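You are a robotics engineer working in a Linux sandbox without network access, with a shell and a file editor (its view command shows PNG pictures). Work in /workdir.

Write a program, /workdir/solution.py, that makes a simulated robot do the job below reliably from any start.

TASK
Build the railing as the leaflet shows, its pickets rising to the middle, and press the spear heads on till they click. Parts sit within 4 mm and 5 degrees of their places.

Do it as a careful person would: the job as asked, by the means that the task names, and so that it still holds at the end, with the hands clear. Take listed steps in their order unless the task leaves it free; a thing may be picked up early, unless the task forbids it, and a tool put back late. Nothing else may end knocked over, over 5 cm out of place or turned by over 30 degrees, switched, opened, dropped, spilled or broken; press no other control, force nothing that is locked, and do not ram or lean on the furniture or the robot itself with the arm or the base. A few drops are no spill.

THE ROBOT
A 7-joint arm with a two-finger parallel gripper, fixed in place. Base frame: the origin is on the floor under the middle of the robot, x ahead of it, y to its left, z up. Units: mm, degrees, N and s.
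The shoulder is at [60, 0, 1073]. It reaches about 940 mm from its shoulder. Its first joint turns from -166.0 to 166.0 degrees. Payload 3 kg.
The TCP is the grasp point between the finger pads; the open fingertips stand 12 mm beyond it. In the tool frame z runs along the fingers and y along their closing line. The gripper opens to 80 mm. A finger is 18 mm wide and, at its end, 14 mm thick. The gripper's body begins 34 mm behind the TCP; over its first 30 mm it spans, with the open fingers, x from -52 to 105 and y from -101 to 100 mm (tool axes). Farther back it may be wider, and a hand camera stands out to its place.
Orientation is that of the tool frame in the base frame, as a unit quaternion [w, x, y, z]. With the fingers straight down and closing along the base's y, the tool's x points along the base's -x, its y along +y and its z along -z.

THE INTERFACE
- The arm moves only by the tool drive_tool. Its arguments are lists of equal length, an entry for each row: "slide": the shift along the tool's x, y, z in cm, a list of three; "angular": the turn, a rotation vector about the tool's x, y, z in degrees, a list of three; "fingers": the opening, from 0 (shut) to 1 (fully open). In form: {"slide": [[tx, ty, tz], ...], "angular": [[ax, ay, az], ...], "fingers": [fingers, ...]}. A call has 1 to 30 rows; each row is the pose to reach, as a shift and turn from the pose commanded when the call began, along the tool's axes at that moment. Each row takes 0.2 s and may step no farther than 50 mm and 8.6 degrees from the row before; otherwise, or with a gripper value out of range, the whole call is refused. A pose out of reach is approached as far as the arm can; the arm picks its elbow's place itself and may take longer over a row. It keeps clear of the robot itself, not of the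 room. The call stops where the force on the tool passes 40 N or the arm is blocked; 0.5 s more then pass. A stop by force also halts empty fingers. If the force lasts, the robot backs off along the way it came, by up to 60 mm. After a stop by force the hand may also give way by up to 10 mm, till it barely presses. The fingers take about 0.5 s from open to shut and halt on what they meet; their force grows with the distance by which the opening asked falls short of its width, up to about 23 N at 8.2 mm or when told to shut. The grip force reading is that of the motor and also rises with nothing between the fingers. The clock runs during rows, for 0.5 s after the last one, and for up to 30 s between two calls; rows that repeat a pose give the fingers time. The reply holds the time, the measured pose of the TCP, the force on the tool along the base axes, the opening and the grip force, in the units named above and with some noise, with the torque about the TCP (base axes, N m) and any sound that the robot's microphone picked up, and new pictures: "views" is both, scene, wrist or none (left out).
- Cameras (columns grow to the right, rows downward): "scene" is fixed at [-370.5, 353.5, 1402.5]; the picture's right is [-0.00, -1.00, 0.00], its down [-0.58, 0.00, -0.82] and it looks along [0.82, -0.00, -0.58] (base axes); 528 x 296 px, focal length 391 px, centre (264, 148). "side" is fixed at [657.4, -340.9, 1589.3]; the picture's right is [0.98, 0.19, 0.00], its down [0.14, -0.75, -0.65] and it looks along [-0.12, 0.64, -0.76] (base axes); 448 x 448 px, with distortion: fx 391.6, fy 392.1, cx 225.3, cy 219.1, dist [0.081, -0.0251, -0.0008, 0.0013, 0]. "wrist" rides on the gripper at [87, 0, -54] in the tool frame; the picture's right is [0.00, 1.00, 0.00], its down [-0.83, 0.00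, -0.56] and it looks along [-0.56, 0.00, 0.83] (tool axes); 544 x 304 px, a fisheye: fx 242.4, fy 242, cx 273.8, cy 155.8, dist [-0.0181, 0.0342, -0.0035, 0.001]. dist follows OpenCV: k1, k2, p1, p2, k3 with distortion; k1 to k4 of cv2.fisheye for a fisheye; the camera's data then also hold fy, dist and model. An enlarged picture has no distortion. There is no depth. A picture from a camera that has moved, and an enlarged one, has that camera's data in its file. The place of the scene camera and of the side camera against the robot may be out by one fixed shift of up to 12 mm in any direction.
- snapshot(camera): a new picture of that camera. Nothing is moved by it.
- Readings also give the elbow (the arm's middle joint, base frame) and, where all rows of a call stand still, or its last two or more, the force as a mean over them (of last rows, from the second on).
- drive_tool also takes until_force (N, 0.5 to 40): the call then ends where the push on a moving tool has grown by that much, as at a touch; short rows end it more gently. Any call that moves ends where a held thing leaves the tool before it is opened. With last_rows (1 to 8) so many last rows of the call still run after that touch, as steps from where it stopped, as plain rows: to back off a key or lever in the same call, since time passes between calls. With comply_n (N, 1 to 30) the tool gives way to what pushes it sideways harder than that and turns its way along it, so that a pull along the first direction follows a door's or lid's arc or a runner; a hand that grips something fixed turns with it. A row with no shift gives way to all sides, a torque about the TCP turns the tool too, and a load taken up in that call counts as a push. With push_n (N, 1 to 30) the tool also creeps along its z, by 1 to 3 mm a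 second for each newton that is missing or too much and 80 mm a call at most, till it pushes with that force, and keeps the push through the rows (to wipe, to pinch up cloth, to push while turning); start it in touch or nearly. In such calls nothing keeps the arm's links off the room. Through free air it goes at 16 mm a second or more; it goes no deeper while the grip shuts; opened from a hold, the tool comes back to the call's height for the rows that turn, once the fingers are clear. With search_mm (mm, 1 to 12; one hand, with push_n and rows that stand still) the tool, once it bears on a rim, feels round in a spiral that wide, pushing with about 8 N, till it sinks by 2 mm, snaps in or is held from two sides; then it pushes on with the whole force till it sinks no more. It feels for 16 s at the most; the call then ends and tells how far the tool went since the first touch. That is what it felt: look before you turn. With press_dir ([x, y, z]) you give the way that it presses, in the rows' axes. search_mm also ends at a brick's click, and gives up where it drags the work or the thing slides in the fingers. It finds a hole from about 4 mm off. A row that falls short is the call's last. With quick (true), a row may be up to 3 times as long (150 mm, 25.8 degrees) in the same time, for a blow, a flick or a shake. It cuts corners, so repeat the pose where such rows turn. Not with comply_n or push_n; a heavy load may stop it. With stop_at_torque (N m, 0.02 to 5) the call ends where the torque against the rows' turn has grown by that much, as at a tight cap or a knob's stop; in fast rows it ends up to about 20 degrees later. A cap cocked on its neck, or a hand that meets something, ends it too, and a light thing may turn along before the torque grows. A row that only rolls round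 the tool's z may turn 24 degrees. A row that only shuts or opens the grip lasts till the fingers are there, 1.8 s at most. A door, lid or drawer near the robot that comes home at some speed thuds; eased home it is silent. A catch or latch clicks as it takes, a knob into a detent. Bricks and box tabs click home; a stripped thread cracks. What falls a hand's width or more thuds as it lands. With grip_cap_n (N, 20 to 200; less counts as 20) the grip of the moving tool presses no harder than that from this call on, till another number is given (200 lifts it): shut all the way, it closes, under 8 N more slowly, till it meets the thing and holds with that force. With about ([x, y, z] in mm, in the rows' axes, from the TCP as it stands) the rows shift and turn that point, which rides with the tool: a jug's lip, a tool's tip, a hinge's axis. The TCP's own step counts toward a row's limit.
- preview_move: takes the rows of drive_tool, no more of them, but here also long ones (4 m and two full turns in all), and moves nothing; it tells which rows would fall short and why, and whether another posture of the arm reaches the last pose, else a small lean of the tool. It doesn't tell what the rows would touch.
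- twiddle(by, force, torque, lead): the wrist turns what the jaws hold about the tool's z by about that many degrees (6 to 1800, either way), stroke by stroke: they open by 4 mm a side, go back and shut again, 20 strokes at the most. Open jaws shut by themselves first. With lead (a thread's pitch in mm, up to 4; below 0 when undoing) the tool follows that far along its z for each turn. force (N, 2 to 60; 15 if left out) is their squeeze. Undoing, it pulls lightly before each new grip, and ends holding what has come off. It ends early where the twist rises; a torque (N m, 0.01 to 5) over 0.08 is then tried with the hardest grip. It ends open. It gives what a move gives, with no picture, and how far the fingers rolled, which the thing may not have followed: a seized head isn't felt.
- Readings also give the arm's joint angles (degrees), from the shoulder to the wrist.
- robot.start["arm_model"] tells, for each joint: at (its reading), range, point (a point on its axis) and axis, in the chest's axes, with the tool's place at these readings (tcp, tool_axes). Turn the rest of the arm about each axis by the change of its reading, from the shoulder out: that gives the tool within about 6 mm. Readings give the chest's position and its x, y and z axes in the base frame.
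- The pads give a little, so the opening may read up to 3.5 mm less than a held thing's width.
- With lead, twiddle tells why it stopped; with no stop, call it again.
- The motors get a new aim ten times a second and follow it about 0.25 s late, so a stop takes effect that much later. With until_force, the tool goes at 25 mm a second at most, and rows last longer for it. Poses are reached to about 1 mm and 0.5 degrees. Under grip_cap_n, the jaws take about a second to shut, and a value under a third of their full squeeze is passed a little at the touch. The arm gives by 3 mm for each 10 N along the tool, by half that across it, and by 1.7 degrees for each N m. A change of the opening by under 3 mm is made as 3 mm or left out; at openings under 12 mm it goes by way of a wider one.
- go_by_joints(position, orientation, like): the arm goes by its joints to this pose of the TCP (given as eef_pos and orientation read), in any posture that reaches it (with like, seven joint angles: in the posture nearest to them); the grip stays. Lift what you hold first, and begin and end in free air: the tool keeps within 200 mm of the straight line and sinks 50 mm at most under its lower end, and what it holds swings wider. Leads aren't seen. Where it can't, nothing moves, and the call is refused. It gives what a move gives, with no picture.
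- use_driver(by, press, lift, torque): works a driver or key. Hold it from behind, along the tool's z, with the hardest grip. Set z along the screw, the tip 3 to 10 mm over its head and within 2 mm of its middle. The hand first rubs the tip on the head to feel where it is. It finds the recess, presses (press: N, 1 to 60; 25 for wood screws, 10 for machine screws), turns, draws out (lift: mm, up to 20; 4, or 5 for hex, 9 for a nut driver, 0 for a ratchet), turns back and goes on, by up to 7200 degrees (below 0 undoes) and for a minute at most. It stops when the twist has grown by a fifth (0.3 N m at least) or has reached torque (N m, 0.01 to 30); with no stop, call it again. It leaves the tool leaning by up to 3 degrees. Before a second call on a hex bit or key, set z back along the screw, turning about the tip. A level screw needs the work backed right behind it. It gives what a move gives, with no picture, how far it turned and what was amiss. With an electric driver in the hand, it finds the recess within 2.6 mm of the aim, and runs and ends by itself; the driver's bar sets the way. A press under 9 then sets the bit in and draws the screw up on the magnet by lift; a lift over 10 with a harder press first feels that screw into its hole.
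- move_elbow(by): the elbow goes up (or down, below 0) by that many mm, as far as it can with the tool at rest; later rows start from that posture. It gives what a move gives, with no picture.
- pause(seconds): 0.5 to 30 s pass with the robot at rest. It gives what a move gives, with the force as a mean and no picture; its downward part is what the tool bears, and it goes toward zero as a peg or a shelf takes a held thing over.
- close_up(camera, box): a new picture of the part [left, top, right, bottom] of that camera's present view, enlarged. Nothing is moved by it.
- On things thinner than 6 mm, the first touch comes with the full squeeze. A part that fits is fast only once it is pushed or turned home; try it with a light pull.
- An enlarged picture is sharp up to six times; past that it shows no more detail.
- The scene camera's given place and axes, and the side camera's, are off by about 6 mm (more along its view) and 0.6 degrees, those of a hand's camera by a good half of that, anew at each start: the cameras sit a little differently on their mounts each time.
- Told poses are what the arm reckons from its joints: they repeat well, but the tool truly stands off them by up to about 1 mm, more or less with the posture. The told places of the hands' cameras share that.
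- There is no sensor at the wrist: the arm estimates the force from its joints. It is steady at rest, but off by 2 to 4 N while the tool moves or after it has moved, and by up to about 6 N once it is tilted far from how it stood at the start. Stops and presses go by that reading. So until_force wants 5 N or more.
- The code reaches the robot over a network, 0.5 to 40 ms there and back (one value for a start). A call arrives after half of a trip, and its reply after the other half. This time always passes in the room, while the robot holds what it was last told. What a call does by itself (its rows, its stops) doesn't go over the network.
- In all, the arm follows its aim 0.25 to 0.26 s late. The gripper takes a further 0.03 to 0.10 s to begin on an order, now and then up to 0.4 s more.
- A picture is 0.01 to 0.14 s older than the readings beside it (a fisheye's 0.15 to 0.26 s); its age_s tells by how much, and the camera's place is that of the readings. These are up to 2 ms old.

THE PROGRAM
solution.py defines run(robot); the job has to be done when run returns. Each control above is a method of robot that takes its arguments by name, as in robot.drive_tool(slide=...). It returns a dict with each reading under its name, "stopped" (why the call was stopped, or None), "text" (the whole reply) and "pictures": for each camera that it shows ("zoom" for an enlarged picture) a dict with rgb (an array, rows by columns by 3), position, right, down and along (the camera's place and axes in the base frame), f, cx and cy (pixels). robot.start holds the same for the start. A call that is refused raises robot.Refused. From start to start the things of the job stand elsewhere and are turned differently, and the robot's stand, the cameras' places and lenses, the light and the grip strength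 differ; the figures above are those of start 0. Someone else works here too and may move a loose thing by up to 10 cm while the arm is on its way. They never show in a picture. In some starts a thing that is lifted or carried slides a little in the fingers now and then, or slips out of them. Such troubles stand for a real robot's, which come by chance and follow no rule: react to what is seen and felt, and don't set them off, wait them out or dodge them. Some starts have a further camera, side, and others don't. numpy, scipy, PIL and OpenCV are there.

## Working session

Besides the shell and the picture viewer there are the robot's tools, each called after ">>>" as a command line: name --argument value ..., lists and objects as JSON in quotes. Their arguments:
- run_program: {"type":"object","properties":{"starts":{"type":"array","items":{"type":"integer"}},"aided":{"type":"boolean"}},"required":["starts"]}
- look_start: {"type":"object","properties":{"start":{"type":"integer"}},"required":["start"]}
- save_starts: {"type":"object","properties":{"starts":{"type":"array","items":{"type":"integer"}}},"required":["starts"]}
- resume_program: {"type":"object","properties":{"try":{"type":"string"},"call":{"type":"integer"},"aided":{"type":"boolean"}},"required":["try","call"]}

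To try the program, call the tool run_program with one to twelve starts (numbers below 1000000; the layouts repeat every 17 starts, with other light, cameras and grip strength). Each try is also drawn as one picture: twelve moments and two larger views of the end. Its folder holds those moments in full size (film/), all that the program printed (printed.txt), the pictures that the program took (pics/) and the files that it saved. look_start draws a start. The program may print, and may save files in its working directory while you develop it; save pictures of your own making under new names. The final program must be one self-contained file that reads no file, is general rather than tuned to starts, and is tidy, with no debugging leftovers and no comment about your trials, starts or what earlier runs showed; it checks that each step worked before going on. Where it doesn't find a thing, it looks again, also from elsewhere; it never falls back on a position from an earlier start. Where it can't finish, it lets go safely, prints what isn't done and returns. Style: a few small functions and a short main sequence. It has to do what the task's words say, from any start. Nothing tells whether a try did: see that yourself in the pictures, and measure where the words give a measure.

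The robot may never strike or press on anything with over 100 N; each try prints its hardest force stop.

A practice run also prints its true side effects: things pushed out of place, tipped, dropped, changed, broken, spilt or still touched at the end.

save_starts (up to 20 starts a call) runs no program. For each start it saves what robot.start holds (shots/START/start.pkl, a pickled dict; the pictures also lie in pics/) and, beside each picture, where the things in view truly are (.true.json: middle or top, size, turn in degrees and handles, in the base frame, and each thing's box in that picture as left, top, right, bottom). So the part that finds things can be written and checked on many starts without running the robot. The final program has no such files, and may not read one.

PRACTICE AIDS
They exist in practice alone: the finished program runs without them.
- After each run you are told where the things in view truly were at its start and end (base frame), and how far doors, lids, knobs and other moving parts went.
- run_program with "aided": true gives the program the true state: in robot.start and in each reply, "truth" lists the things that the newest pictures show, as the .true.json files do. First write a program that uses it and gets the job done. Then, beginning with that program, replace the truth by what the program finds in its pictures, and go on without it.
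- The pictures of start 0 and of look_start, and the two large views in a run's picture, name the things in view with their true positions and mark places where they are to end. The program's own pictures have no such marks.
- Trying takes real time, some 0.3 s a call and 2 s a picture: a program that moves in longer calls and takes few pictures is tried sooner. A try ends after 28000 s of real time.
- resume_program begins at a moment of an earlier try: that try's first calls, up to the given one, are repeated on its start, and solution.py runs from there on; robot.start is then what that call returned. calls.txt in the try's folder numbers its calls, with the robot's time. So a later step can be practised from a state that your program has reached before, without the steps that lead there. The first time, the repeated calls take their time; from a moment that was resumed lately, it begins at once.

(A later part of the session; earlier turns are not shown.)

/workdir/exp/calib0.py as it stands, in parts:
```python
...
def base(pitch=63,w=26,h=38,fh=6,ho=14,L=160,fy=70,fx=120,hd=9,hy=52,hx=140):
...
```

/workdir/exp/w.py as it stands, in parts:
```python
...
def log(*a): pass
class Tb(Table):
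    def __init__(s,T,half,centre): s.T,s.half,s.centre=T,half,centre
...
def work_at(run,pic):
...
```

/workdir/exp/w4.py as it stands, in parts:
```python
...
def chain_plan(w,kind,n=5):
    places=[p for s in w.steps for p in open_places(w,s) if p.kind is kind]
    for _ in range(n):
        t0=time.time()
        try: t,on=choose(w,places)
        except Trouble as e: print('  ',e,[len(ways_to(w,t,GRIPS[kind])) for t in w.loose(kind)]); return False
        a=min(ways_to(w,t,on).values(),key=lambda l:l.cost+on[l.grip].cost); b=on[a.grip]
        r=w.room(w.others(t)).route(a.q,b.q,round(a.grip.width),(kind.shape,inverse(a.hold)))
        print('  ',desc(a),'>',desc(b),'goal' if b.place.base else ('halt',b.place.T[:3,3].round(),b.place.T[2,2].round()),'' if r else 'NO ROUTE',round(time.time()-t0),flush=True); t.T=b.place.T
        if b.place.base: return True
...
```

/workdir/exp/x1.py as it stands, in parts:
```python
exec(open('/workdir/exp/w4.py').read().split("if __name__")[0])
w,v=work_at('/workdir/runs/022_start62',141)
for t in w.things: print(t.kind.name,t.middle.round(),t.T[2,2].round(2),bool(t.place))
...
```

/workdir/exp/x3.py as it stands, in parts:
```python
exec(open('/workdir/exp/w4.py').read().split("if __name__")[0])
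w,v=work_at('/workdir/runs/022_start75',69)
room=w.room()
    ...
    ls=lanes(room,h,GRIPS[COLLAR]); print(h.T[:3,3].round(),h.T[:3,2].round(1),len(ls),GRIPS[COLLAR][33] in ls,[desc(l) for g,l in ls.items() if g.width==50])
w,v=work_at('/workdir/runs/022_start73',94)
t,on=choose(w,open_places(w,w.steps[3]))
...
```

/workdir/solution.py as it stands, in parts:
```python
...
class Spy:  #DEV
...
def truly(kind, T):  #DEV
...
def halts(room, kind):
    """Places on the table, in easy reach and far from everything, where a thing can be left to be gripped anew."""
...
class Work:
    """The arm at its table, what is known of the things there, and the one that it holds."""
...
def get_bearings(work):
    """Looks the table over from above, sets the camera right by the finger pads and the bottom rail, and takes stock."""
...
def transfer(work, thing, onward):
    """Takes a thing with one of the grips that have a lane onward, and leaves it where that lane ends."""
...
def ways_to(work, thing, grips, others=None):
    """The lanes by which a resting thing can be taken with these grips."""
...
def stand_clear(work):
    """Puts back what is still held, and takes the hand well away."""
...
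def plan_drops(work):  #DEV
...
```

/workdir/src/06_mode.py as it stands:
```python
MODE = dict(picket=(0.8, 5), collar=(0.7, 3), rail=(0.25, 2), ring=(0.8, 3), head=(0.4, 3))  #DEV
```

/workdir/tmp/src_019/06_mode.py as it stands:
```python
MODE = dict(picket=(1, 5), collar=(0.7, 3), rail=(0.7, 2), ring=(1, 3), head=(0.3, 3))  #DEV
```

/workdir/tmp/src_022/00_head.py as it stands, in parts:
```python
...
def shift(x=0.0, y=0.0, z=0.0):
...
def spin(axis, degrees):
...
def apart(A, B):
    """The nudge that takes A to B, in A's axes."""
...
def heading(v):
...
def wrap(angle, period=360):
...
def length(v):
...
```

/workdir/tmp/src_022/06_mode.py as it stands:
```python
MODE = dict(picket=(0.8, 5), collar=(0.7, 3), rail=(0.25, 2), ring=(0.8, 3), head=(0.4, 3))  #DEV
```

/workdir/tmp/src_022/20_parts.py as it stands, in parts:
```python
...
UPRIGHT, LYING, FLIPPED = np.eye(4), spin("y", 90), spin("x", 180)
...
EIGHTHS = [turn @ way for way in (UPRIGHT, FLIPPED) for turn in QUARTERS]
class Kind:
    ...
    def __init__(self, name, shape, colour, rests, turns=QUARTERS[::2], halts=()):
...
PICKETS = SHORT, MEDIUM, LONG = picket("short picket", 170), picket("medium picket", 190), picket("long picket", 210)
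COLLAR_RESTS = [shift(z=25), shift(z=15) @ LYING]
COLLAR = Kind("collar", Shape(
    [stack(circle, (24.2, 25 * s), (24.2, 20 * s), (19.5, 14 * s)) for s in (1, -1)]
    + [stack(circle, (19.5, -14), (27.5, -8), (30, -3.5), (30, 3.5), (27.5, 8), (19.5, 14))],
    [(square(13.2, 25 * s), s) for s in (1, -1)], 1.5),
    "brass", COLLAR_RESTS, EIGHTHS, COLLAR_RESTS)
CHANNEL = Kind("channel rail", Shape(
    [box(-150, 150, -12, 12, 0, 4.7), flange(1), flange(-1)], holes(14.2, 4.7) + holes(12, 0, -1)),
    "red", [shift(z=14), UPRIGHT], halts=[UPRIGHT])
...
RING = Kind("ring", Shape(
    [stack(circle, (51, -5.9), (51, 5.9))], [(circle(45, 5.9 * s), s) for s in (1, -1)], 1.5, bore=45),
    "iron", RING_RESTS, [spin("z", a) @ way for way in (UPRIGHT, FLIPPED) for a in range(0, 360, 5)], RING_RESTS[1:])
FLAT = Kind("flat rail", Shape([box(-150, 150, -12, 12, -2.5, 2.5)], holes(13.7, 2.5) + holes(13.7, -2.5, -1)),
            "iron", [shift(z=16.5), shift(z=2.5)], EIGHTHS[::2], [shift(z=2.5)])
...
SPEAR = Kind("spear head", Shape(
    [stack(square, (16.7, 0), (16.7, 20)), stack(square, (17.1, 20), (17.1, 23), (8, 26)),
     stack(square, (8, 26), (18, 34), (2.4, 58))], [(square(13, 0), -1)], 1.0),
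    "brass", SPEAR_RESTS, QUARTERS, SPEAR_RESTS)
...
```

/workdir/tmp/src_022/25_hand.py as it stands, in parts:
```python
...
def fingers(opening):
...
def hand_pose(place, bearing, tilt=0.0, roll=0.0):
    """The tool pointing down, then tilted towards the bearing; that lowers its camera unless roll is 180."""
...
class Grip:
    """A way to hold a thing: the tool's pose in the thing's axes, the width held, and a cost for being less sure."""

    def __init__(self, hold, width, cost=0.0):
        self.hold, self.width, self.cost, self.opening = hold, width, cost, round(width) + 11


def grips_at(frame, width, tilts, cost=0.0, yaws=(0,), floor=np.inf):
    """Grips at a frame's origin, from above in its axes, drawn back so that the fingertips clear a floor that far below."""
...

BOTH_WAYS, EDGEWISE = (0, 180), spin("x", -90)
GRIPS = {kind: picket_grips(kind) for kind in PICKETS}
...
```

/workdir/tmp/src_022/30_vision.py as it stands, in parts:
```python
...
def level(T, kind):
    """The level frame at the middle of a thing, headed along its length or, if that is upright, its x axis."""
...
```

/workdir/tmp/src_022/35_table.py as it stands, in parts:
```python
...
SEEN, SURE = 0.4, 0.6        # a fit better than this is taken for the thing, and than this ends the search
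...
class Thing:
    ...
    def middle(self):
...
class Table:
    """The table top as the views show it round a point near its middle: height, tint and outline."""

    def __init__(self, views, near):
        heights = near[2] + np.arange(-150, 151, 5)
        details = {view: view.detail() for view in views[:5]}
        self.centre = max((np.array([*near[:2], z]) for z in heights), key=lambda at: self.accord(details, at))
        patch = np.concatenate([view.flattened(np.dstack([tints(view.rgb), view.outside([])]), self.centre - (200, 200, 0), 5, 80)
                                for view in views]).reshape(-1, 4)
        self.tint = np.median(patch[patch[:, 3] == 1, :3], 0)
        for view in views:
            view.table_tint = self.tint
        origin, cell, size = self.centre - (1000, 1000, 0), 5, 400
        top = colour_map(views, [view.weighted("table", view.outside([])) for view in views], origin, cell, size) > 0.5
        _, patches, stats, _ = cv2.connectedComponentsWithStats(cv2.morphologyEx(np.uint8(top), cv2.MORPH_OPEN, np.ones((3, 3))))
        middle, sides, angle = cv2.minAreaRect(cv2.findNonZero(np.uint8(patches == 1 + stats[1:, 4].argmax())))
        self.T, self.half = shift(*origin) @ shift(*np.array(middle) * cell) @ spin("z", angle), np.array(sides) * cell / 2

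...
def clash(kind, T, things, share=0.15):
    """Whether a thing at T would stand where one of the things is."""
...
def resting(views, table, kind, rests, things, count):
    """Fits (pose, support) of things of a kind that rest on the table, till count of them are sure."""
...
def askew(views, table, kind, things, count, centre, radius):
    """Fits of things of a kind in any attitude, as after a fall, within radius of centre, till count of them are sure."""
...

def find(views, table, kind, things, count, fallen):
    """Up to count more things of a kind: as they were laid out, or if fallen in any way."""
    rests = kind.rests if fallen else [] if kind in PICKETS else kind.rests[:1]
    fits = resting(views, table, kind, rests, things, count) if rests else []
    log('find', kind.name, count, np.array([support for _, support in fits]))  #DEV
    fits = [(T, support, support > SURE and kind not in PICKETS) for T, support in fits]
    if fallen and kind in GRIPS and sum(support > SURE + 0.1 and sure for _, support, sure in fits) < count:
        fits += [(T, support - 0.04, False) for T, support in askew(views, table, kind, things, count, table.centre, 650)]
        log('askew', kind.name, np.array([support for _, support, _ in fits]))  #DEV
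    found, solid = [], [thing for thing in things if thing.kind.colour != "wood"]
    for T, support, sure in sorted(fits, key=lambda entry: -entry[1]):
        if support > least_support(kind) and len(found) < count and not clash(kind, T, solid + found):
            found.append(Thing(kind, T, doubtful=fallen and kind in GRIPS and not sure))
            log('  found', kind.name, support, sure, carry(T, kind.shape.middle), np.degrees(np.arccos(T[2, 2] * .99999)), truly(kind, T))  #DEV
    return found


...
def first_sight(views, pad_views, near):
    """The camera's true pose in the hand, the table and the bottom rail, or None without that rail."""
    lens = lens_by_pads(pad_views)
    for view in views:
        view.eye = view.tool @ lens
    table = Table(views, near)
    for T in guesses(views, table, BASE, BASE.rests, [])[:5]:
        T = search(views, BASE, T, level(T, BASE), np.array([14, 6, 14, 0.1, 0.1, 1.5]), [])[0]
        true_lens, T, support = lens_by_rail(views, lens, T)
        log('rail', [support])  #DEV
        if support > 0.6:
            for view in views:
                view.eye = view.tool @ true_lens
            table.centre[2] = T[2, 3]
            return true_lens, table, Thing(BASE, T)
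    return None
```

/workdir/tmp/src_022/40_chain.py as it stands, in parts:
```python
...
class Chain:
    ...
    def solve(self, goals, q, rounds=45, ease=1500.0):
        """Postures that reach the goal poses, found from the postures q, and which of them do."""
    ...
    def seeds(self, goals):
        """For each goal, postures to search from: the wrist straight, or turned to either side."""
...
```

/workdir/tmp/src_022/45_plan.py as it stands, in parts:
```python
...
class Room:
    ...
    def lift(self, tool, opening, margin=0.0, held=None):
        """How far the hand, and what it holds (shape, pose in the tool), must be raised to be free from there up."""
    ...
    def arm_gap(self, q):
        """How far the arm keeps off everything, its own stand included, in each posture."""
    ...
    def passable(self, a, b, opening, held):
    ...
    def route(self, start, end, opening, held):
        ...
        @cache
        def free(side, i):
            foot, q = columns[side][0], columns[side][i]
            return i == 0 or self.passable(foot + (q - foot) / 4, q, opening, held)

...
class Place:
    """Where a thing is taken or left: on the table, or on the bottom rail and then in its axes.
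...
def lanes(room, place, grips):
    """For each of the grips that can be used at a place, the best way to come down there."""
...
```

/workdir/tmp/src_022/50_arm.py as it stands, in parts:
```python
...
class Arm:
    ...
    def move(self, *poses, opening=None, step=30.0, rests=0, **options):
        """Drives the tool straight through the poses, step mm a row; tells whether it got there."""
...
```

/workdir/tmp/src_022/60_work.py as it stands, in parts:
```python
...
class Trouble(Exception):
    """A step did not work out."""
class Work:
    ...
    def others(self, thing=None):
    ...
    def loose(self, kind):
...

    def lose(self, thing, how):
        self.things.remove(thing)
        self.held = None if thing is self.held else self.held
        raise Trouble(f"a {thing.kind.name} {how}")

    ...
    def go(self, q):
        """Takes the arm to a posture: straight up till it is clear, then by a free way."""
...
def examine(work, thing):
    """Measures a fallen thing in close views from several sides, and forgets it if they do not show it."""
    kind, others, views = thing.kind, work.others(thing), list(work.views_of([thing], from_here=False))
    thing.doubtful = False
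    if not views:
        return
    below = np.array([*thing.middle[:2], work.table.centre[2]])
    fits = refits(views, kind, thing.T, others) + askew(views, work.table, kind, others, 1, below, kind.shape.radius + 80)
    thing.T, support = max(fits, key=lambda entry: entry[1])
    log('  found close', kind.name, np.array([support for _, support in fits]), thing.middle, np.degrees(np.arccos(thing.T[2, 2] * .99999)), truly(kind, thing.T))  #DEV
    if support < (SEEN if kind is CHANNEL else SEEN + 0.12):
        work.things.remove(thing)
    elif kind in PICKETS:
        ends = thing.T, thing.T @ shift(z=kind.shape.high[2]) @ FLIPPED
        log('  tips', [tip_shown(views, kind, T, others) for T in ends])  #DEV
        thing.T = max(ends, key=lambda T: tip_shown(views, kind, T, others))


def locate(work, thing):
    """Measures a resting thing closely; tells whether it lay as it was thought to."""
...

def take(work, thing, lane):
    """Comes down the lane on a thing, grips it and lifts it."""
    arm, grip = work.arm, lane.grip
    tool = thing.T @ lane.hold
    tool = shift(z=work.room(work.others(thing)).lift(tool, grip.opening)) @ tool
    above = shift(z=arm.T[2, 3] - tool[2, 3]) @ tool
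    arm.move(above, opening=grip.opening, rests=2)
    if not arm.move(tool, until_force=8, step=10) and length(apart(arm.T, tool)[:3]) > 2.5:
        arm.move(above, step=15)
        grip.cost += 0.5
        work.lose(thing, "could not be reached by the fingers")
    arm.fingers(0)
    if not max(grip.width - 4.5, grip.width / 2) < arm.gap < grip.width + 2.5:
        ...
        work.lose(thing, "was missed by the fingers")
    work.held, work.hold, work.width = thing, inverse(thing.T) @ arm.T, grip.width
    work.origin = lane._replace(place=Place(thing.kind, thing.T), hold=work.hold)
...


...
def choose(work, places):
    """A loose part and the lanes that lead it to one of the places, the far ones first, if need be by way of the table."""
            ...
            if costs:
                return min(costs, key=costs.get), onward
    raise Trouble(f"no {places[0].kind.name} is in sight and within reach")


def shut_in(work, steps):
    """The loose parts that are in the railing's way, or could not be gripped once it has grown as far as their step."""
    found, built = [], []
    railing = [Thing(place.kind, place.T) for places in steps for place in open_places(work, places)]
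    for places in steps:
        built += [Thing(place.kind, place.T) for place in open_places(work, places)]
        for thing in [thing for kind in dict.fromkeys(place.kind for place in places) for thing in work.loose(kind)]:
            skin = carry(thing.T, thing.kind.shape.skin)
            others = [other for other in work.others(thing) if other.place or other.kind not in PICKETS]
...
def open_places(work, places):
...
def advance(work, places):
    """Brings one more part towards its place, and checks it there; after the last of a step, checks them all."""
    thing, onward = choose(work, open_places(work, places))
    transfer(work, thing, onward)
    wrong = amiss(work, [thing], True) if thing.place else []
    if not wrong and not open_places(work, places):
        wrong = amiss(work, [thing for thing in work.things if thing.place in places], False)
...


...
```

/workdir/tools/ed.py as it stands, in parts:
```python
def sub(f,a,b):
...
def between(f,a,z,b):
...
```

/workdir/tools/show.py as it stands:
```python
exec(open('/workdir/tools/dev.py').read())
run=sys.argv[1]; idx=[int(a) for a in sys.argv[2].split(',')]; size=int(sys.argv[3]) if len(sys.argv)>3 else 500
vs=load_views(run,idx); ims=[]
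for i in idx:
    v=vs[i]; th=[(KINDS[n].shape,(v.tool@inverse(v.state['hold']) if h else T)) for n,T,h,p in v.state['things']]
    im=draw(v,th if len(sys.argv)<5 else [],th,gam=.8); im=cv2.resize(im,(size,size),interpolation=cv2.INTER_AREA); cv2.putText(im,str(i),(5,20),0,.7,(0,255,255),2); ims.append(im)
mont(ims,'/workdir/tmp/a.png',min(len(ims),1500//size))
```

View /workdir/tmp/a.png

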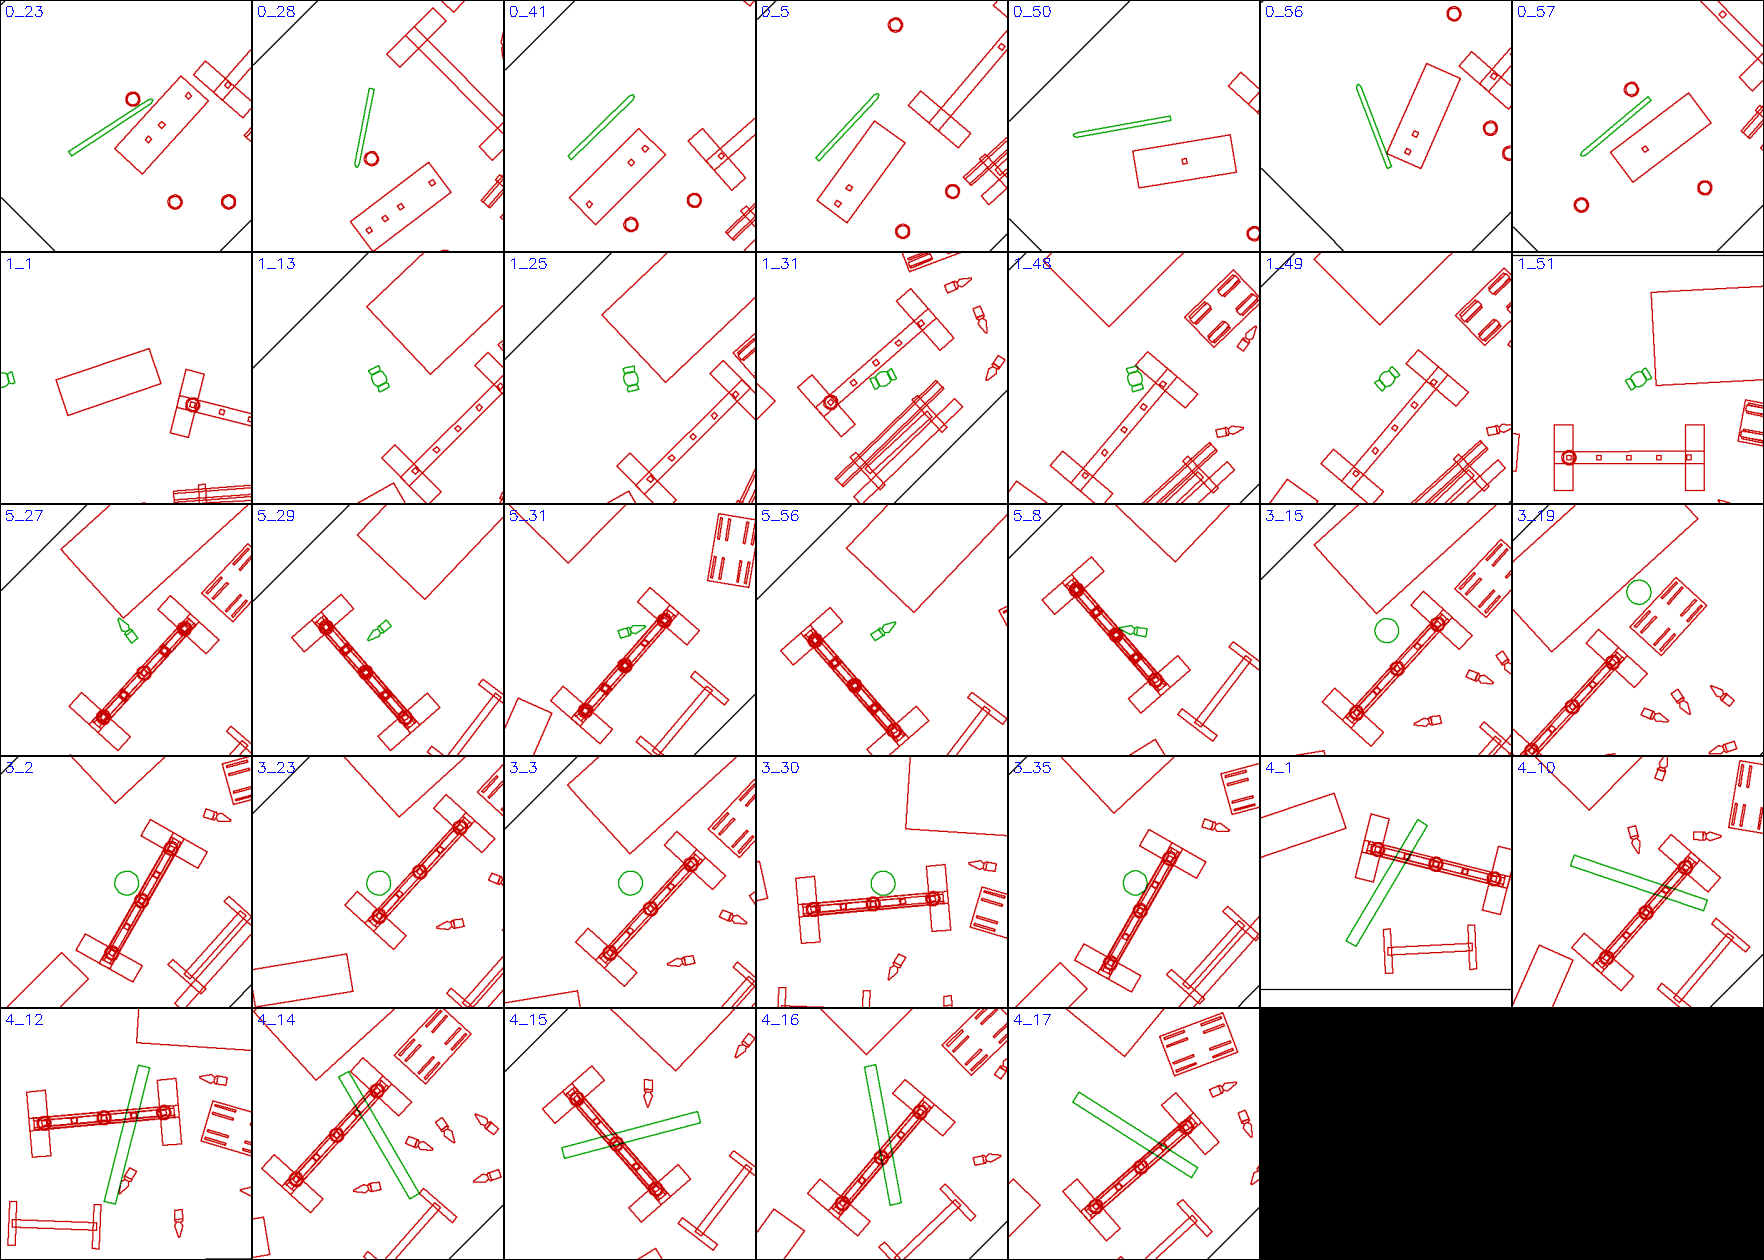

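```bash
cd /workdir && export OMP_NUM_THREADS=1 OPENBLAS_NUM_THREADS=1; cat exp/f1.py | head -40; awk '/mv 185 /,/mv 197 /' runs/022_start99/log.txt | grep -v " mv " | cut -c1-250; rm -f tmp/a.png; python tools/show.py runs/022_start99 40,41,42 500
```

```text
exec(open('/workdir/exp/w.py').read())
exec(open('/workdir/exp/d2.py').read().split("if __name__")[0].split('\n',1)[1])
L=[]
def log(*a): L.append(a)
def tilt2(kind,t): return min(t,180-t) if kind in (RING,FLAT,COLLAR) else t
def case(run,pic):
    w,v=work_at(run,pic); V=load_views(run,range(pic-8,pic+1))[pic-8:pic+1]; truth=[]
    for u in V:
        for t in u.state['truth']:
            if not any(x['name']==t['name'] and length(np.subtract(x['centre'],t['centre']))<4 for x in truth): truth.append(t)
    for t in truth: t['kind']=[k for k in KINDS.values() if t['name'].endswith(k.name)][0]
    things=[x for x in w.things if x.kind.colour in('wood','paper') or x.kind is SPEAR or any(t['kind'] is x.kind and length(x.middle-t['centre'])<8 for t in truth)]
    lost=[t for t in truth if t['kind'] is not SPEAR and not any(x.kind is t['kind'] and length(x.middle-t['centre'])<8 for x in things)]
    return V,w.table,things,lost
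CASES=[('019_start55',27),('019_start56',42),('019_start56',96),('019_start57',36),('019_start57',79),('019_start62',76),('019_start62',94),('019_start62',121),('019_start62',139),('019_start73',86),('019_start75',44),('019_start75',109),('019_start76',78),('019_start76',106)]+[(f'018_start{n}',None) for n in (17,18,19,21,22,23,25,26,28,30,31,33)]
if __name__=='__main__':
 for i in eval(sys.argv[1]):
    r,pic=CASES[i]; run='/workdir/runs/'+r
    try: V,tb,things,lost=case(run,pic) if pic else mess_case(run)[:4]
    except Exception as e: print(i,r,'skip',repr(e)[:60]); continue
    for kind in (LONG,MEDIUM,SHORT,CHANNEL,FLAT,RING,COLLAR):
        want=[t for t in lost if t['kind'] is kind]; n=len(want)
        if not n: continue
        t0=time.time(); L.clear(); F=find(V,tb,kind,things,n,True); things+=F; line=f'{i} {r[-2:]} {kind.name} {n}:{len(F)}'
        for t in want:
            if F: x=min(F,key=lambda x:length(x.middle-t['centre'])); e=length(x.middle-t['centre']); line+=f" | tilt {tilt2(kind,t['tilt'])}/{tilt2(kind,tilt(x.T)):.0f} e{e:.0f}{'!!!' if e>6 else ''}"
            else: line+=f" | tilt {t['tilt']} MISSED!!!"
        print(line,*[np.sort(l[-1])[::-1][:n+2] for l in L if l[0] in('find','askew')],round(time.time()-t0),flush=True)
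   pic 39 f 405.5
  base 0.76 [-0.54 -0.3   0.93 -0.    0.01 -0.01]
  sits short picket 0.02 [ 2.   -1.88 -0.45 -0.57 -0.39  0.2 ] 
slots [0.03 0.01 0.01 0.01 0.01] []
find short picket 1 [0.99 0.63]
askew short picket [0.99 0.63 0.8  0.8  0.51 0.6  0.25 0.23]
  found short picket 0.99 False [314.02 377.79 743.76] 90.0 
things {} z 738.76 cpu 165.14
   pic 40 f 701.7
   pic 41 f 886.1
   pic 42 f 669.5
  found close short picket [0.59 0.59 0.3  0.32 0.   0.   0.   0.   0.   0.   0.49 0.41 0.   0.   0.   0.   0.34 0.33] [313.01 379.02 747.99] 90.0 
  tips [np.float64(0.3039031982421875), np.float64(0.4343488090916684)]
TROUBLE no short picket is in sight and within reach
   pic 43 f 405.5
   pic 44 f 405.5
   pic 45 f 405.5
   pic 46 f 405.5
   pic 47 f 405.5
   pic 48 f 405.5
   pic 49 f 405.5
   pic 50 f 405.5
   pic 51 f 405.5
  base 0.8 [-0.43 -0.16  0.73 -0.    0.   -0.03]
slots [0.03 0.01 0.01 0.01 0.02] []
things {} z 738.76 cpu 221.43
TROUBLE no short picket is in sight and within reach
   pic 52 f 405.5
   pic 53 f 405.5
   pic 54 f 405.5
   pic 55 f 405.5
   pic 56 f 405.5
   pic 57 f 405.5
   pic 58 f 405.5
   pic 59 f 405.5
   pic 60 f 405.5
  base 0.8 [-0.55 -0.36  0.9  -0.    0.   -0.01]
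slots [0.02 0.01 0.01 0.02 0.02] []
things {} z 738.76 cpu 269.8
TROUBLE no short picket is in sight and within reach
end 490.3 298.54
```

View /workdir/tmp/a.png

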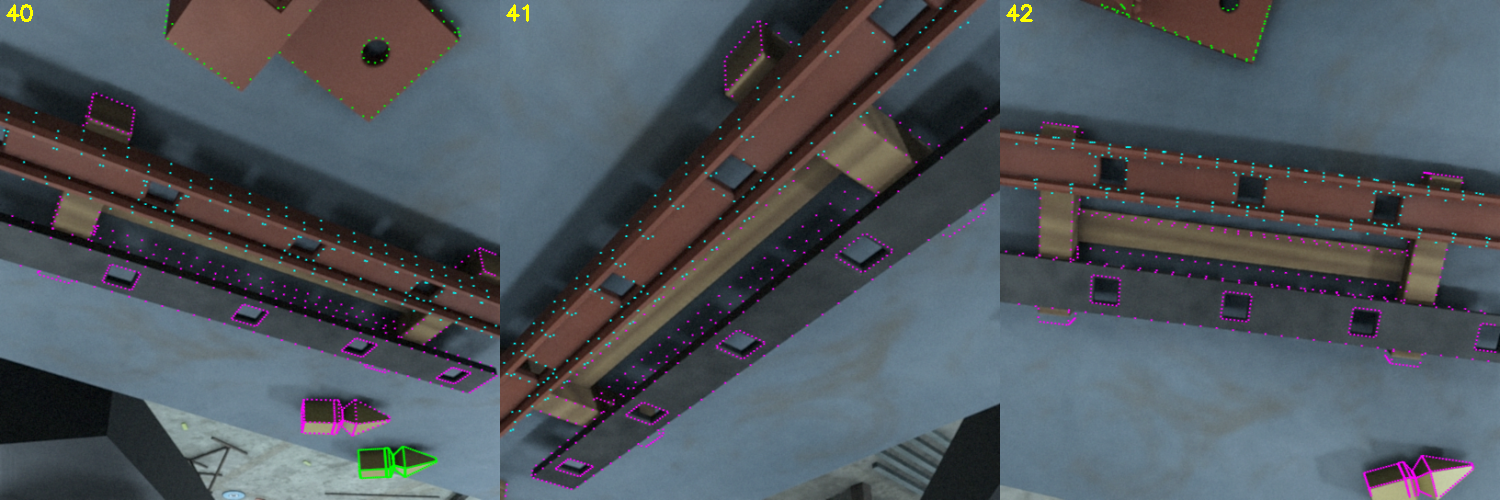

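```bash
cd /workdir && export OMP_NUM_THREADS=1 OPENBLAS_NUM_THREADS=1; cat > tmp/e.py <<'E'
exec(open('/workdir/tools/ed.py').read())
between('45_plan.py','''        @cache
        def free(side, i):''','''        return None

''','''        @cache
        def climb(side, i):
            """The postures that lead up a column to its i-th, in as few hops as are free, or None."""
            column = columns[side]
            for k in range(i):
                if climb(side, k) is not None and self.passable(column[k] + (column[i] - column[k]) / 4, column[i], opening, held):
                    return climb(side, k) + [column[i]]
            return None if i else []

        for i, j in sorted(np.ndindex(*map(len, columns)), key=sum):
            if None not in (climb(0, i), climb(1, j)) and self.passable(columns[0][i], columns[1][j], opening, held):
                return climb(0, i) + climb(1, j)[::-1] + [end]
''')
sub('20_parts.py','''"brass", COLLAR_RESTS, EIGHTHS, COLLAR_RESTS)''','''"brass", COLLAR_RESTS, EIGHTHS, [*COLLAR_RESTS, COLLAR_RESTS[1] @ spin("z", 45)])''')
sub('35_table.py','''        heights = near[2] + np.arange(-150, 151, 5)
''','''        self.failed, heights = [], near[2] + np.arange(-150, 151, 5)
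''')
sub('35_table.py','''    """The table top as the views show it round a point near its middle: height, tint and outline."""
''','''    """The table top as the views show it round a point near its middle: height, tint and outline.

    failed holds the things that were thought to lie on it, but could not be picked up.
    """
''')
between('35_table.py','def find(views','    found, solid','''def find(views, table, kind, things, count, fallen):
    """Up to count more things of a kind: as they were laid out, or if fallen in any way. Failed ones count for less."""
    failed = [thing for thing in table.failed if thing.kind is kind]

    def merit(T, support):
        return SEEN + (support - SEEN) / 2 ** sum(clash(kind, T, [thing]) for thing in failed)

    rests = kind.rests if fallen else [] if kind in PICKETS else kind.rests[:1]
    fits = resting(views, table, kind, rests, things, count + bool(failed)) if rests else []
    log('find', kind.name, count, np.array([support for _, support in fits]))  #DEV
    fits = [(T, merit(T, support), merit(T, support) > SURE and kind not in PICKETS) for T, support in fits]
    if fallen and kind in GRIPS and sum(support > SURE + 0.1 and sure for _, support, sure in fits) < count:
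        fits += [(T, merit(T, support) - 0.04, False)
                 for T, support in askew(views, table, kind, things, count + bool(failed), table.centre, 650)]
        log('askew', kind.name, np.array([support for _, support, _ in fits]))  #DEV
''')
sub('60_work.py','''    def lose(self, thing, how):
        self.things.remove(thing)
        self.held = None if thing is self.held else self.held
        raise Trouble''','''    def forget(self, thing):
        self.things.remove(thing)
        if thing is self.held:
            self.held = None
        elif not thing.place:
            self.table.failed.append(thing)

    def lose(self, thing, how):
        self.forget(thing)
        raise Trouble''')
sub('60_work.py','''SEEN + 0.12):
        work.things.remove(thing)''','''SEEN + 0.12):
        work.forget(thing)''')
between('60_work.py','def take(work','    work.held, work.hold, work.width = thing','''def close_on(work, thing, lane):
    """Comes down the lane on a thing and shuts the fingers on it; returns the pose from which it came."""
    arm, grip = work.arm, lane.grip
    tool = thing.T @ lane.hold
    tool = shift(z=work.room(work.others(thing)).lift(tool, grip.opening)) @ tool
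    above = shift(z=arm.T[2, 3] - tool[2, 3]) @ tool
    arm.move(above, opening=grip.opening, rests=2)
    reached = arm.move(tool, until_force=8, step=10) or length(apart(arm.T, tool)[:3]) < 2.5
    if reached:
        arm.fingers(0)
    if not (reached and max(grip.width - 4.5, grip.width / 2) < arm.gap < grip.width + 2.5):
        arm.fingers(grip.opening)
        arm.move(above, step=15)
        grip.cost += 0.5
        work.lose(thing, "was missed by the fingers")
    return above


def turn_free(work, thing):
    """Turns a lying part that no grip suits, by shutting the fingers on it at a slant; tells whether it could."""
    kind, room = thing.kind, work.room(work.others(thing))

    def turned(tool):
        slant = wrap(heading(tool[:3, 1]) - heading(level(thing.T, kind)[:3, 1]), 180)
        return shift(*tool[:3, 3]) @ spin("z", slant) @ shift(*-tool[:3, 3]) @ thing.T

    for _ in range(3):
        picks = [lane for lane in lanes(room, Place(kind, thing.T), SLANTING.get(kind, ())).values()
                 if not clash(kind, turned(thing.T @ lane.hold), work.others(thing), 0)]
        if not picks:
            return False
        lane = min(picks, key=lambda lane: lane.cost)
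        log('TURN FREE', kind.name, SLANTING[kind].index(lane.grip), lane.cost, apart(thing.T, turned(thing.T @ lane.hold)))  #DEV
        work.go(lane.q)
        if locate(work, thing):
            break
    above = close_on(work, thing, lane)
    thing.T = turned(work.arm.T)
    work.arm.fingers(lane.grip.width + 11)
    work.arm.move(above, step=15)
    work.arm.fingers(80)
    return True


def take(work, thing, lane):
    """Grips a thing and lifts it up the lane."""
    arm, grip, above = work.arm, lane.grip, close_on(work, thing, lane)
''')
sub('60_work.py','''                return min(costs, key=costs.get), onward
    raise Trouble(f"no {places[0].kind.name} is in sight and within reach")
''','''                return min(costs, key=costs.get), onward
    return None, None


def free_one(work, places):
    """Turns one of the parts for these places so that it can be gripped, or else has them all sought anew."""
    parts = [thing for kind in dict.fromkeys(place.kind for place in places) for thing in work.loose(kind)]
    if not any(turn_free(work, thing) for thing in parts):
        for thing in parts:
            work.forget(thing)
        raise Trouble(f"no {places[0].kind.name} is in sight and within reach")
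''')
sub('60_work.py','''    thing, onward = choose(work, open_places(work, places))
''','''    thing, onward = choose(work, open_places(work, places))
    if thing is None:
        return free_one(work, open_places(work, places))
''')
sub('25_hand.py','''    def __init__(self, hold, width, cost=0.0):
        self.hold, self.width, self.cost, self.opening = hold, width, cost, round(width) + 11
''','''    def __init__(self, hold, width, cost=0.0, slant=0.0):
        self.hold, self.width, self.cost = hold, width, cost
        self.opening = round(width / np.cos(np.radians(slant)) + 18 * np.tan(np.radians(slant))) + 11
''')
sub('25_hand.py','''BOTH_WAYS, EDGEWISE =''','''def slanting_grips(frames, width, floor):
    """Grips that meet a lying thing at a slant, so that it turns as the fingers shut."""
    return [Grip(grip.hold, width, grip.cost + slant / 20, slant) for frame in frames for slant in (15, 30, 45) for grip in
            grips_at(frame, width, (0, -20, -35, -45, 20), 0.0, (slant, -slant, 180 + slant, 180 - slant), floor)]


BOTH_WAYS, EDGEWISE =''')
open('/workdir/src/25_hand.py','a').write('')
s=open('/workdir/src/25_hand.py').read().rstrip('\n')+'''
SLANTING = {kind: slanting_grips([shift(z=kind.shape.middle[2] + z) @ LYING for z in (-45, 10, 55)], 10, 5) for kind in PICKETS}
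SLANTING[CHANNEL], SLANTING[FLAT] = slanting_grips([UPRIGHT], 24, 0), slanting_grips([UPRIGHT], 24, 2.5)
SLANTING[SPEAR] = slanting_grips([shift(z=z) @ LYING for z in (11, 29)], 17, 8.4)


'''
open('/workdir/src/25_hand.py','w').write(s)
E
python tmp/e.py; sed -i 's/class Tb(Table):/class Tb(Table):\n    failed=[]/' exp/w.py exp/p1.py; sed -i 's/        try: t,on=choose(w,places)/        t,on=choose(w,places)/; s/        except Trouble as e: print(.  .,e,/        if t is None: print("   none",/' exp/w4.py; bash tools/build.sh; cat > exp/x2.py <<'E'
exec(open('/workdir/exp/w4.py').read().split("if __name__")[0])
w,v=work_at('/workdir/runs/022_start75',69); chain_plan(w,COLLAR)
w,v=work_at('/workdir/runs/022_start73',94); chain_plan(w,RING)
w,v=work_at('/workdir/runs/022_start62',141); t=w.loose(SPEAR)[0]; t0=time.time()
for l in lanes(w.room(w.others(t)),Place(SPEAR,t.T),SLANTING[SPEAR]).values(): print(SLANTING[SPEAR].index(l.grip),l.cost,l.grip.opening)
print(time.time()-t0)
E
python exp/x2.py
```

```text
1802 solution.py
   g33 t6 c2.2 > g33 t-10 c8.8 ('halt', array([641.,   3., 755.]), np.float64(0.0))  15
   g64 t-40 c1.5 > g64 t50 c3.8 goal  6
   g12 t31 c1.0 > g12 t-59 c3.2 ('halt', array([245., 529., 764.]), np.float64(0.0))  24
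   g0 t0 c0.1 > g0 t-10 c0.3 goal  2
1.2665550708770752
```

```bash
cd /workdir && export OMP_NUM_THREADS=1 OPENBLAS_NUM_THREADS=1; cat > exp/x2.py <<'E'
exec(open('/workdir/exp/w4.py').read().split("if __name__")[0])
w,v=work_at('/workdir/runs/022_start62',141); t=w.loose(SPEAR)[0]; t0=time.time(); room=w.room(w.others(t)); ch=room.chain
print(ch.low,ch.high, heading(t.T[:3,2]), heading(w.base.T[:3,0]))
for b in range(0,360,15):
  row=[]
  for tilt in (-45,-35,-20,0,10,20,30,45):
    T=hand_pose(t.middle+(0,0,6),b,tilt); lo=room.lift(T,50)
    q,ok=ch.solve(np.array([T]*3),ch.seeds(T[None])[0]); g=room.arm_gap(q)
    row.append(f"{lo:4.0f}/{(g[ok].max() if ok.any() else -99):4.0f}")
  print(b,*row)
E
python exp/x2.py
```

```text
[-164.  -40. -164.   32. -164.  -33. -209.] [164.  99. 164. 174. 164. 179. 119.] 23.385357617244406 43.20808374434634
0    1/ -99  145/ -99  161/ -99  200/ -99  222/ -99  237/ -49  256/ -48  286/ -52
15  180/ -99  181/ -99  180/ -99  175/ -99  175/ -99  195/ -41  207/ -52  220/ -50
30  198/ -99  189/ -99  170/ -99  195/ -99  198/ -55  201/ -39  202/ -37  213/ -19
45  183/ -99  190/ -99  194/ -99  195/ -99  194/ -48  193/ -32  202/ -29  225/  17
60  207/ -99  205/ -99  202/ -99  195/ -99  197/ -42  217/ -29  228/ -21  239/ -49
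75  218/ -99  209/ -99  204/ -99  215/ -99  216/ -99  217/ -22  217/  -4  213/ -11
90  219/ -99  220/ -99  219/ -99  215/ -99  212/ -99  196/ -10   97/  10   25/  22
105  238/ -99  229/ -99  211/ -99  159/ -99    4/ -99    9/ -99   15/  25   25/  53
120  225/ -99  210/ -99  173/ -99    0/ -99    0/ -99    1/ -99   19/ -99   38/ -99
135  222/ -99  206/ -99  164/ -99    0/ -99    0/ -99    1/ -99   20/ -99   56/ -99
150  226/ -99  211/ -99  173/ -99    0/ -99    0/ -99    1/ -99    1/ -99   59/ -99
165  221/ -46  193/ -52  179/ -99  142/ -99   59/ -99   26/ -99   51/ -99   85/ -99
180  222/ -52  196/ -61  177/ -50  175/ -99  173/ -99  170/ -99  156/ -99  123/ -99
195  220/ -50  212/ -48  195/ -41  175/ -99  178/ -99  180/ -99  181/ -99  180/ -99
210  213/ -29  203/ -30  201/ -38  195/ -99  187/ -99  170/ -99  183/ -99  198/ -99
225  225/ -15  211/ -13  193/ -28  195/ -99  195/ -99  194/ -99  192/ -99  183/ -99
240  239/   6  233/  -1  217/ -15  195/ -99  199/ -99  202/ -99  204/ -99  207/ -99
255  215/  23  217/  15  218/  -2  215/ -99  212/ -99  204/ -99  204/ -99  218/ -99
270    1/  23    1/  -3  200/ -28  215/ -99  217/ -99  219/ -99  220/ -99  246/ -99
285   24/  53   18/  26   60/ -99  162/ -99  190/ -99  211/ -99  224/ -99  246/ -99
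300   31/ -99   19/ -99  148/ -99  166/ -99  173/ -99  176/ -99  199/ -99  224/ -99
315   54/ -99   33/ -99  146/ -99  173/ -99  181/ -99  180/ -99  184/ -99  212/ -99
330   59/ -99    3/ -99  139/ -99  155/ -99  162/ -99  171/ -99  164/ -99  199/ -99
345    3/ -99    1/ -99   60/ -99  199/ -99  221/ -99  238/ -99  257/ -50  286/ -46
```

```bash
cd /workdir && export OMP_NUM_THREADS=1 OPENBLAS_NUM_THREADS=1; cat > tmp/e.py <<'E'
exec(open('/workdir/tools/ed.py').read())
sub('25_hand.py','''def slanting_grips(frames, width, floor):''','''def slanting_grips(frames, width, floor, slants=(15, 30, 45)):''')
sub('25_hand.py','for slant in (15, 30, 45) for','for slant in slants for')
sub('25_hand.py','''(11, 29)], 17, 8.4)''','''(11, 29)], 17, 8.4, (15, 30, 45, 60))''')
E
python tmp/e.py; echo 'MODE = dict()  #DEV' > src/06_mode.py; bash tools/build.sh; cat >> solution.py <<'E'

def run(robot):
    robot = Spy(robot); work = Work(robot); get_bearings(work); plan_drops(work)
    def trial(thing, lo, hi):
        full = SLANTING[thing.kind]; SLANTING[thing.kind] = [g for g in full if lo <= g.cost < hi]
        try:
            ok = turn_free(work, thing); print(thing.kind.name, lo, ok, truly(thing.kind, thing.T))
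            if ok: was = thing.T; print('  locate', locate(work, thing), apart(was, thing.T))
        except Trouble as e: print('trouble', e)
        SLANTING[thing.kind] = full
    for t, lo in zip(work.loose(SPEAR), (0.7, 1.5, 2.25, 3.0)): trial(t, lo, lo + .7)
    for kind, lo in ((MEDIUM, 2.25), (FLAT, 1.5), (CHANNEL, 2.25)):
        try:
            t = work.loose(kind)[0]; grips = list(ways_to(work, t, GRIPS[kind])); room = work.room(work.others(t))
            found = [l for h in halts(room, kind) if kind is not MEDIUM or h.T[2, 2] < .5 for l in lanes(room, h, grips).values()]
            if not found: print('no halt', kind.name); continue
            transfer(work, t, {l.grip: l for l in sorted(found, key=lambda l: -l.cost)})
            trial(t, lo, lo + .7)
        except Trouble as e: print('trouble', e)
    stand_clear(work)
E
```

```text
1802 solution.py
```

>>> run_program --starts '[62,84]' --aided true

```text
start 62: the program ran to its end; ended at 251 s after 158 calls; force stops 0; side effects: none; picture: runs/023_start62/film.png
truly, at the start (base frame, mm): bottom rail middle [558.0, 582.0, 759.0], turned -137.0 degrees; short picket middle [315.0, 710.0, 830.0], turned -58.0 degrees; medium picket middle [383.0, 603.0, 840.0], turned -58.0 degrees; long picket middle [293.0, 745.0, 850.0], turned -58.0 degrees; medium picket middle [338.0, 674.0, 840.0], turned -58.0 degrees; short picket middle [360.0, 639.0, 830.0], turned -58.0 degrees; cast collar middle [188.0, 626.0, 765.0], turned -72.0 degrees; cast collar middle [277.0, 546.0, 765.0], turned 16.0 degrees; cast collar middle [433.0, 744.0, 765.0], turned 77.0 degrees; channel rail middle [467.0, 374.0, 759.0], turned -47.0 degrees; flat rail middle [426.0, 336.0, 756.0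], turned -47.0 degrees; iron ring middle [757.0, 307.0, 774.0], turned -45.0 degrees; iron ring middle [796.0, 346.0, 774.0], turned -45.0 degrees; iron ring middle [816.0, 247.0, 774.0], turned -45.0 degrees; iron ring middle [856.0, 287.0, 774.0], turned -45.0 degrees; spear head middle [623.0, 98.0, 749.0], turned 137.0 degrees
truly, at the end (base frame, mm): bottom rail middle [558.0, 582.0, 759.0], turned -137.0 degrees; short picket middle [315.0, 710.0, 830.0], turned -58.0 degrees; medium picket middle [585.0, 318.0, 745.0], turned -90.0 degrees; long picket middle [293.0, 745.0, 850.0], turned -58.0 degrees; medium picket middle [338.0, 674.0, 840.0], turned -58.0 degrees; short picket middle [360.0, 639.0, 830.0], turned -58.0 degrees; cast collar middle [188.0, 626.0, 765.0], turned -72.0 degrees; cast collar middle [277.0, 546.0, 765.0], turned 16.0 degrees; cast collar middle [433.0, 744.0, 765.0], turned 77.0 degrees; channel rail middle [192.0, 547.0, 750.0], turned -45.0 degrees; flat rail middle [195.0, 553.0, 742.0], turned -39.0 degrees; iron ring middle [757.0, 307.0, 774.0], turned -45.0 degrees; iron ring middle [796.0, 346.0, 774.0], turned -45.0 degrees; iron ring middle [816.0, 247.0, 774.0], turned -45.0 degrees; iron ring middle [856.0, 287.0, 774.0], turned -45.0 degrees; spear head middle [623.0, 98.0, 749.0], turned 137.0 degrees
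spear head 0.7 True 
  locate True [-0.02  0.23 -1.51 -0.44 -0.    0.01]
trouble a spear head is not where it was
trouble a spear head was missed by the fingers
spear head 3.0 True TRUE [42.2 85.   0.5] tilt 89
  locate False [ 0.01 -0.87  4.7   0.02  0.   -0.  ]
medium picket 2.25 True TRUE [-1.   3.6  0.3] tilt 90
  locate True [-0.01  0.17  3.09 -0.34 -0.    0.  ]
trouble a flat rail was missed by the fingers
channel rail 2.25 False TRUE [-1.3  0.4 -4.8] tilt 0

start 84: the program ran to its end; ended at 229 s after 140 calls; force stops 0; side effects: none; picture: runs/023_start84/film.png
truly, at the start (base frame, mm): bottom rail middle [649.0, 69.0, 759.0], turned -104.0 degrees; short picket middle [716.0, 413.0, 830.0], turned -71.0 degrees; medium picket middle [756.0, 294.0, 840.0], turned -71.0 degrees; long picket middle [702.0, 453.0, 850.0], turned -71.0 degrees; medium picket middle [729.0, 373.0, 840.0], turned -71.0 degrees; short picket middle [743.0, 333.0, 830.0], turned -71.0 degrees; cast collar middle [456.0, 299.0, 765.0], turned 133.0 degrees; cast collar middle [583.0, 393.0, 765.0], turned 15.0 degrees; cast collar middle [732.0, 573.0, 765.0], turned -94.0 degrees; channel rail middle [496.0, 84.0, 759.0], turned -86.0 degrees; flat rail middle [440.0, 79.0, 756.0], turned -86.0 degrees; iron ring middle [663.0, -251.0, 774.0], turned -95.0 degrees; iron ring middle [719.0, -256.0, 774.0], turned -95.0 degrees; iron ring middle [655.0, -334.0, 774.0], turned -95.0 degrees; iron ring middle [711.0, -340.0, 774.0], turned -95.0 degrees; spear head middle [457.0, -205.0, 749.0], turned -110.0 degrees
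truly, at the end (base frame, mm): bottom rail middle [649.0, 69.0, 759.0], turned -104.0 degrees; short picket middle [716.0, 413.0, 830.0], turned -71.0 degrees; medium picket middle [494.0, -339.0, 745.0], turned -45.0 degrees; long picket middle [702.0, 453.0, 850.0], turned -71.0 degrees; medium picket middle [729.0, 373.0, 840.0], turned -71.0 degrees; short picket middle [743.0, 333.0, 830.0], turned -71.0 degrees; cast collar middle [456.0, 299.0, 765.0], turned 133.0 degrees; cast collar middle [583.0, 393.0, 765.0], turned 15.0 degrees; cast collar middle [732.0, 573.0, 765.0], turned -94.0 degrees; channel rail middle [557.0, 176.0, 745.0], turned -90.0 degrees; flat rail middle [522.0, 485.0, 742.0], turned -88.0 degrees; iron ring middle [663.0, -251.0, 774.0], turned -95.0 degrees; iron ring middle [719.0, -256.0, 774.0], turned -95.0 degrees; iron ring middle [655.0, -334.0, 774.0], turned -95.0 degrees; iron ring middle [711.0, -340.0, 774.0], turned -95.0 degrees; spear head middle [461.0, -208.0, 749.0], turned -124.0 degrees
spear head 0.7 True TRUE [ 0.5  0.2 -0.6] tilt 89
  locate True [-0.17 -0.79  0.03 -0.17 -0.01  0.  ]
spear head 1.5 True TRUE [23.4 78.5 -0.6] tilt 89
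  locate True [-0.08  0.08  3.63 -0.52  0.    0.01]
trouble a spear head was missed by the fingers
spear head 3.0 True TRUE [109.1  25.9  -0.6] tilt 89
  locate False [   0.75   -0.91   43.79    0.02 -178.01    0.38]
medium picket 2.25 True TRUE [ 0.4 -1.5 -0.8] tilt 90
  locate True [-0.02  0.66 -0.24  0.08 -0.   -0.  ]
trouble a flat rail slipped out of the fingers
channel rail 2.25 False TRUE [ 0.7  0.9 -1. ] tilt 0
```

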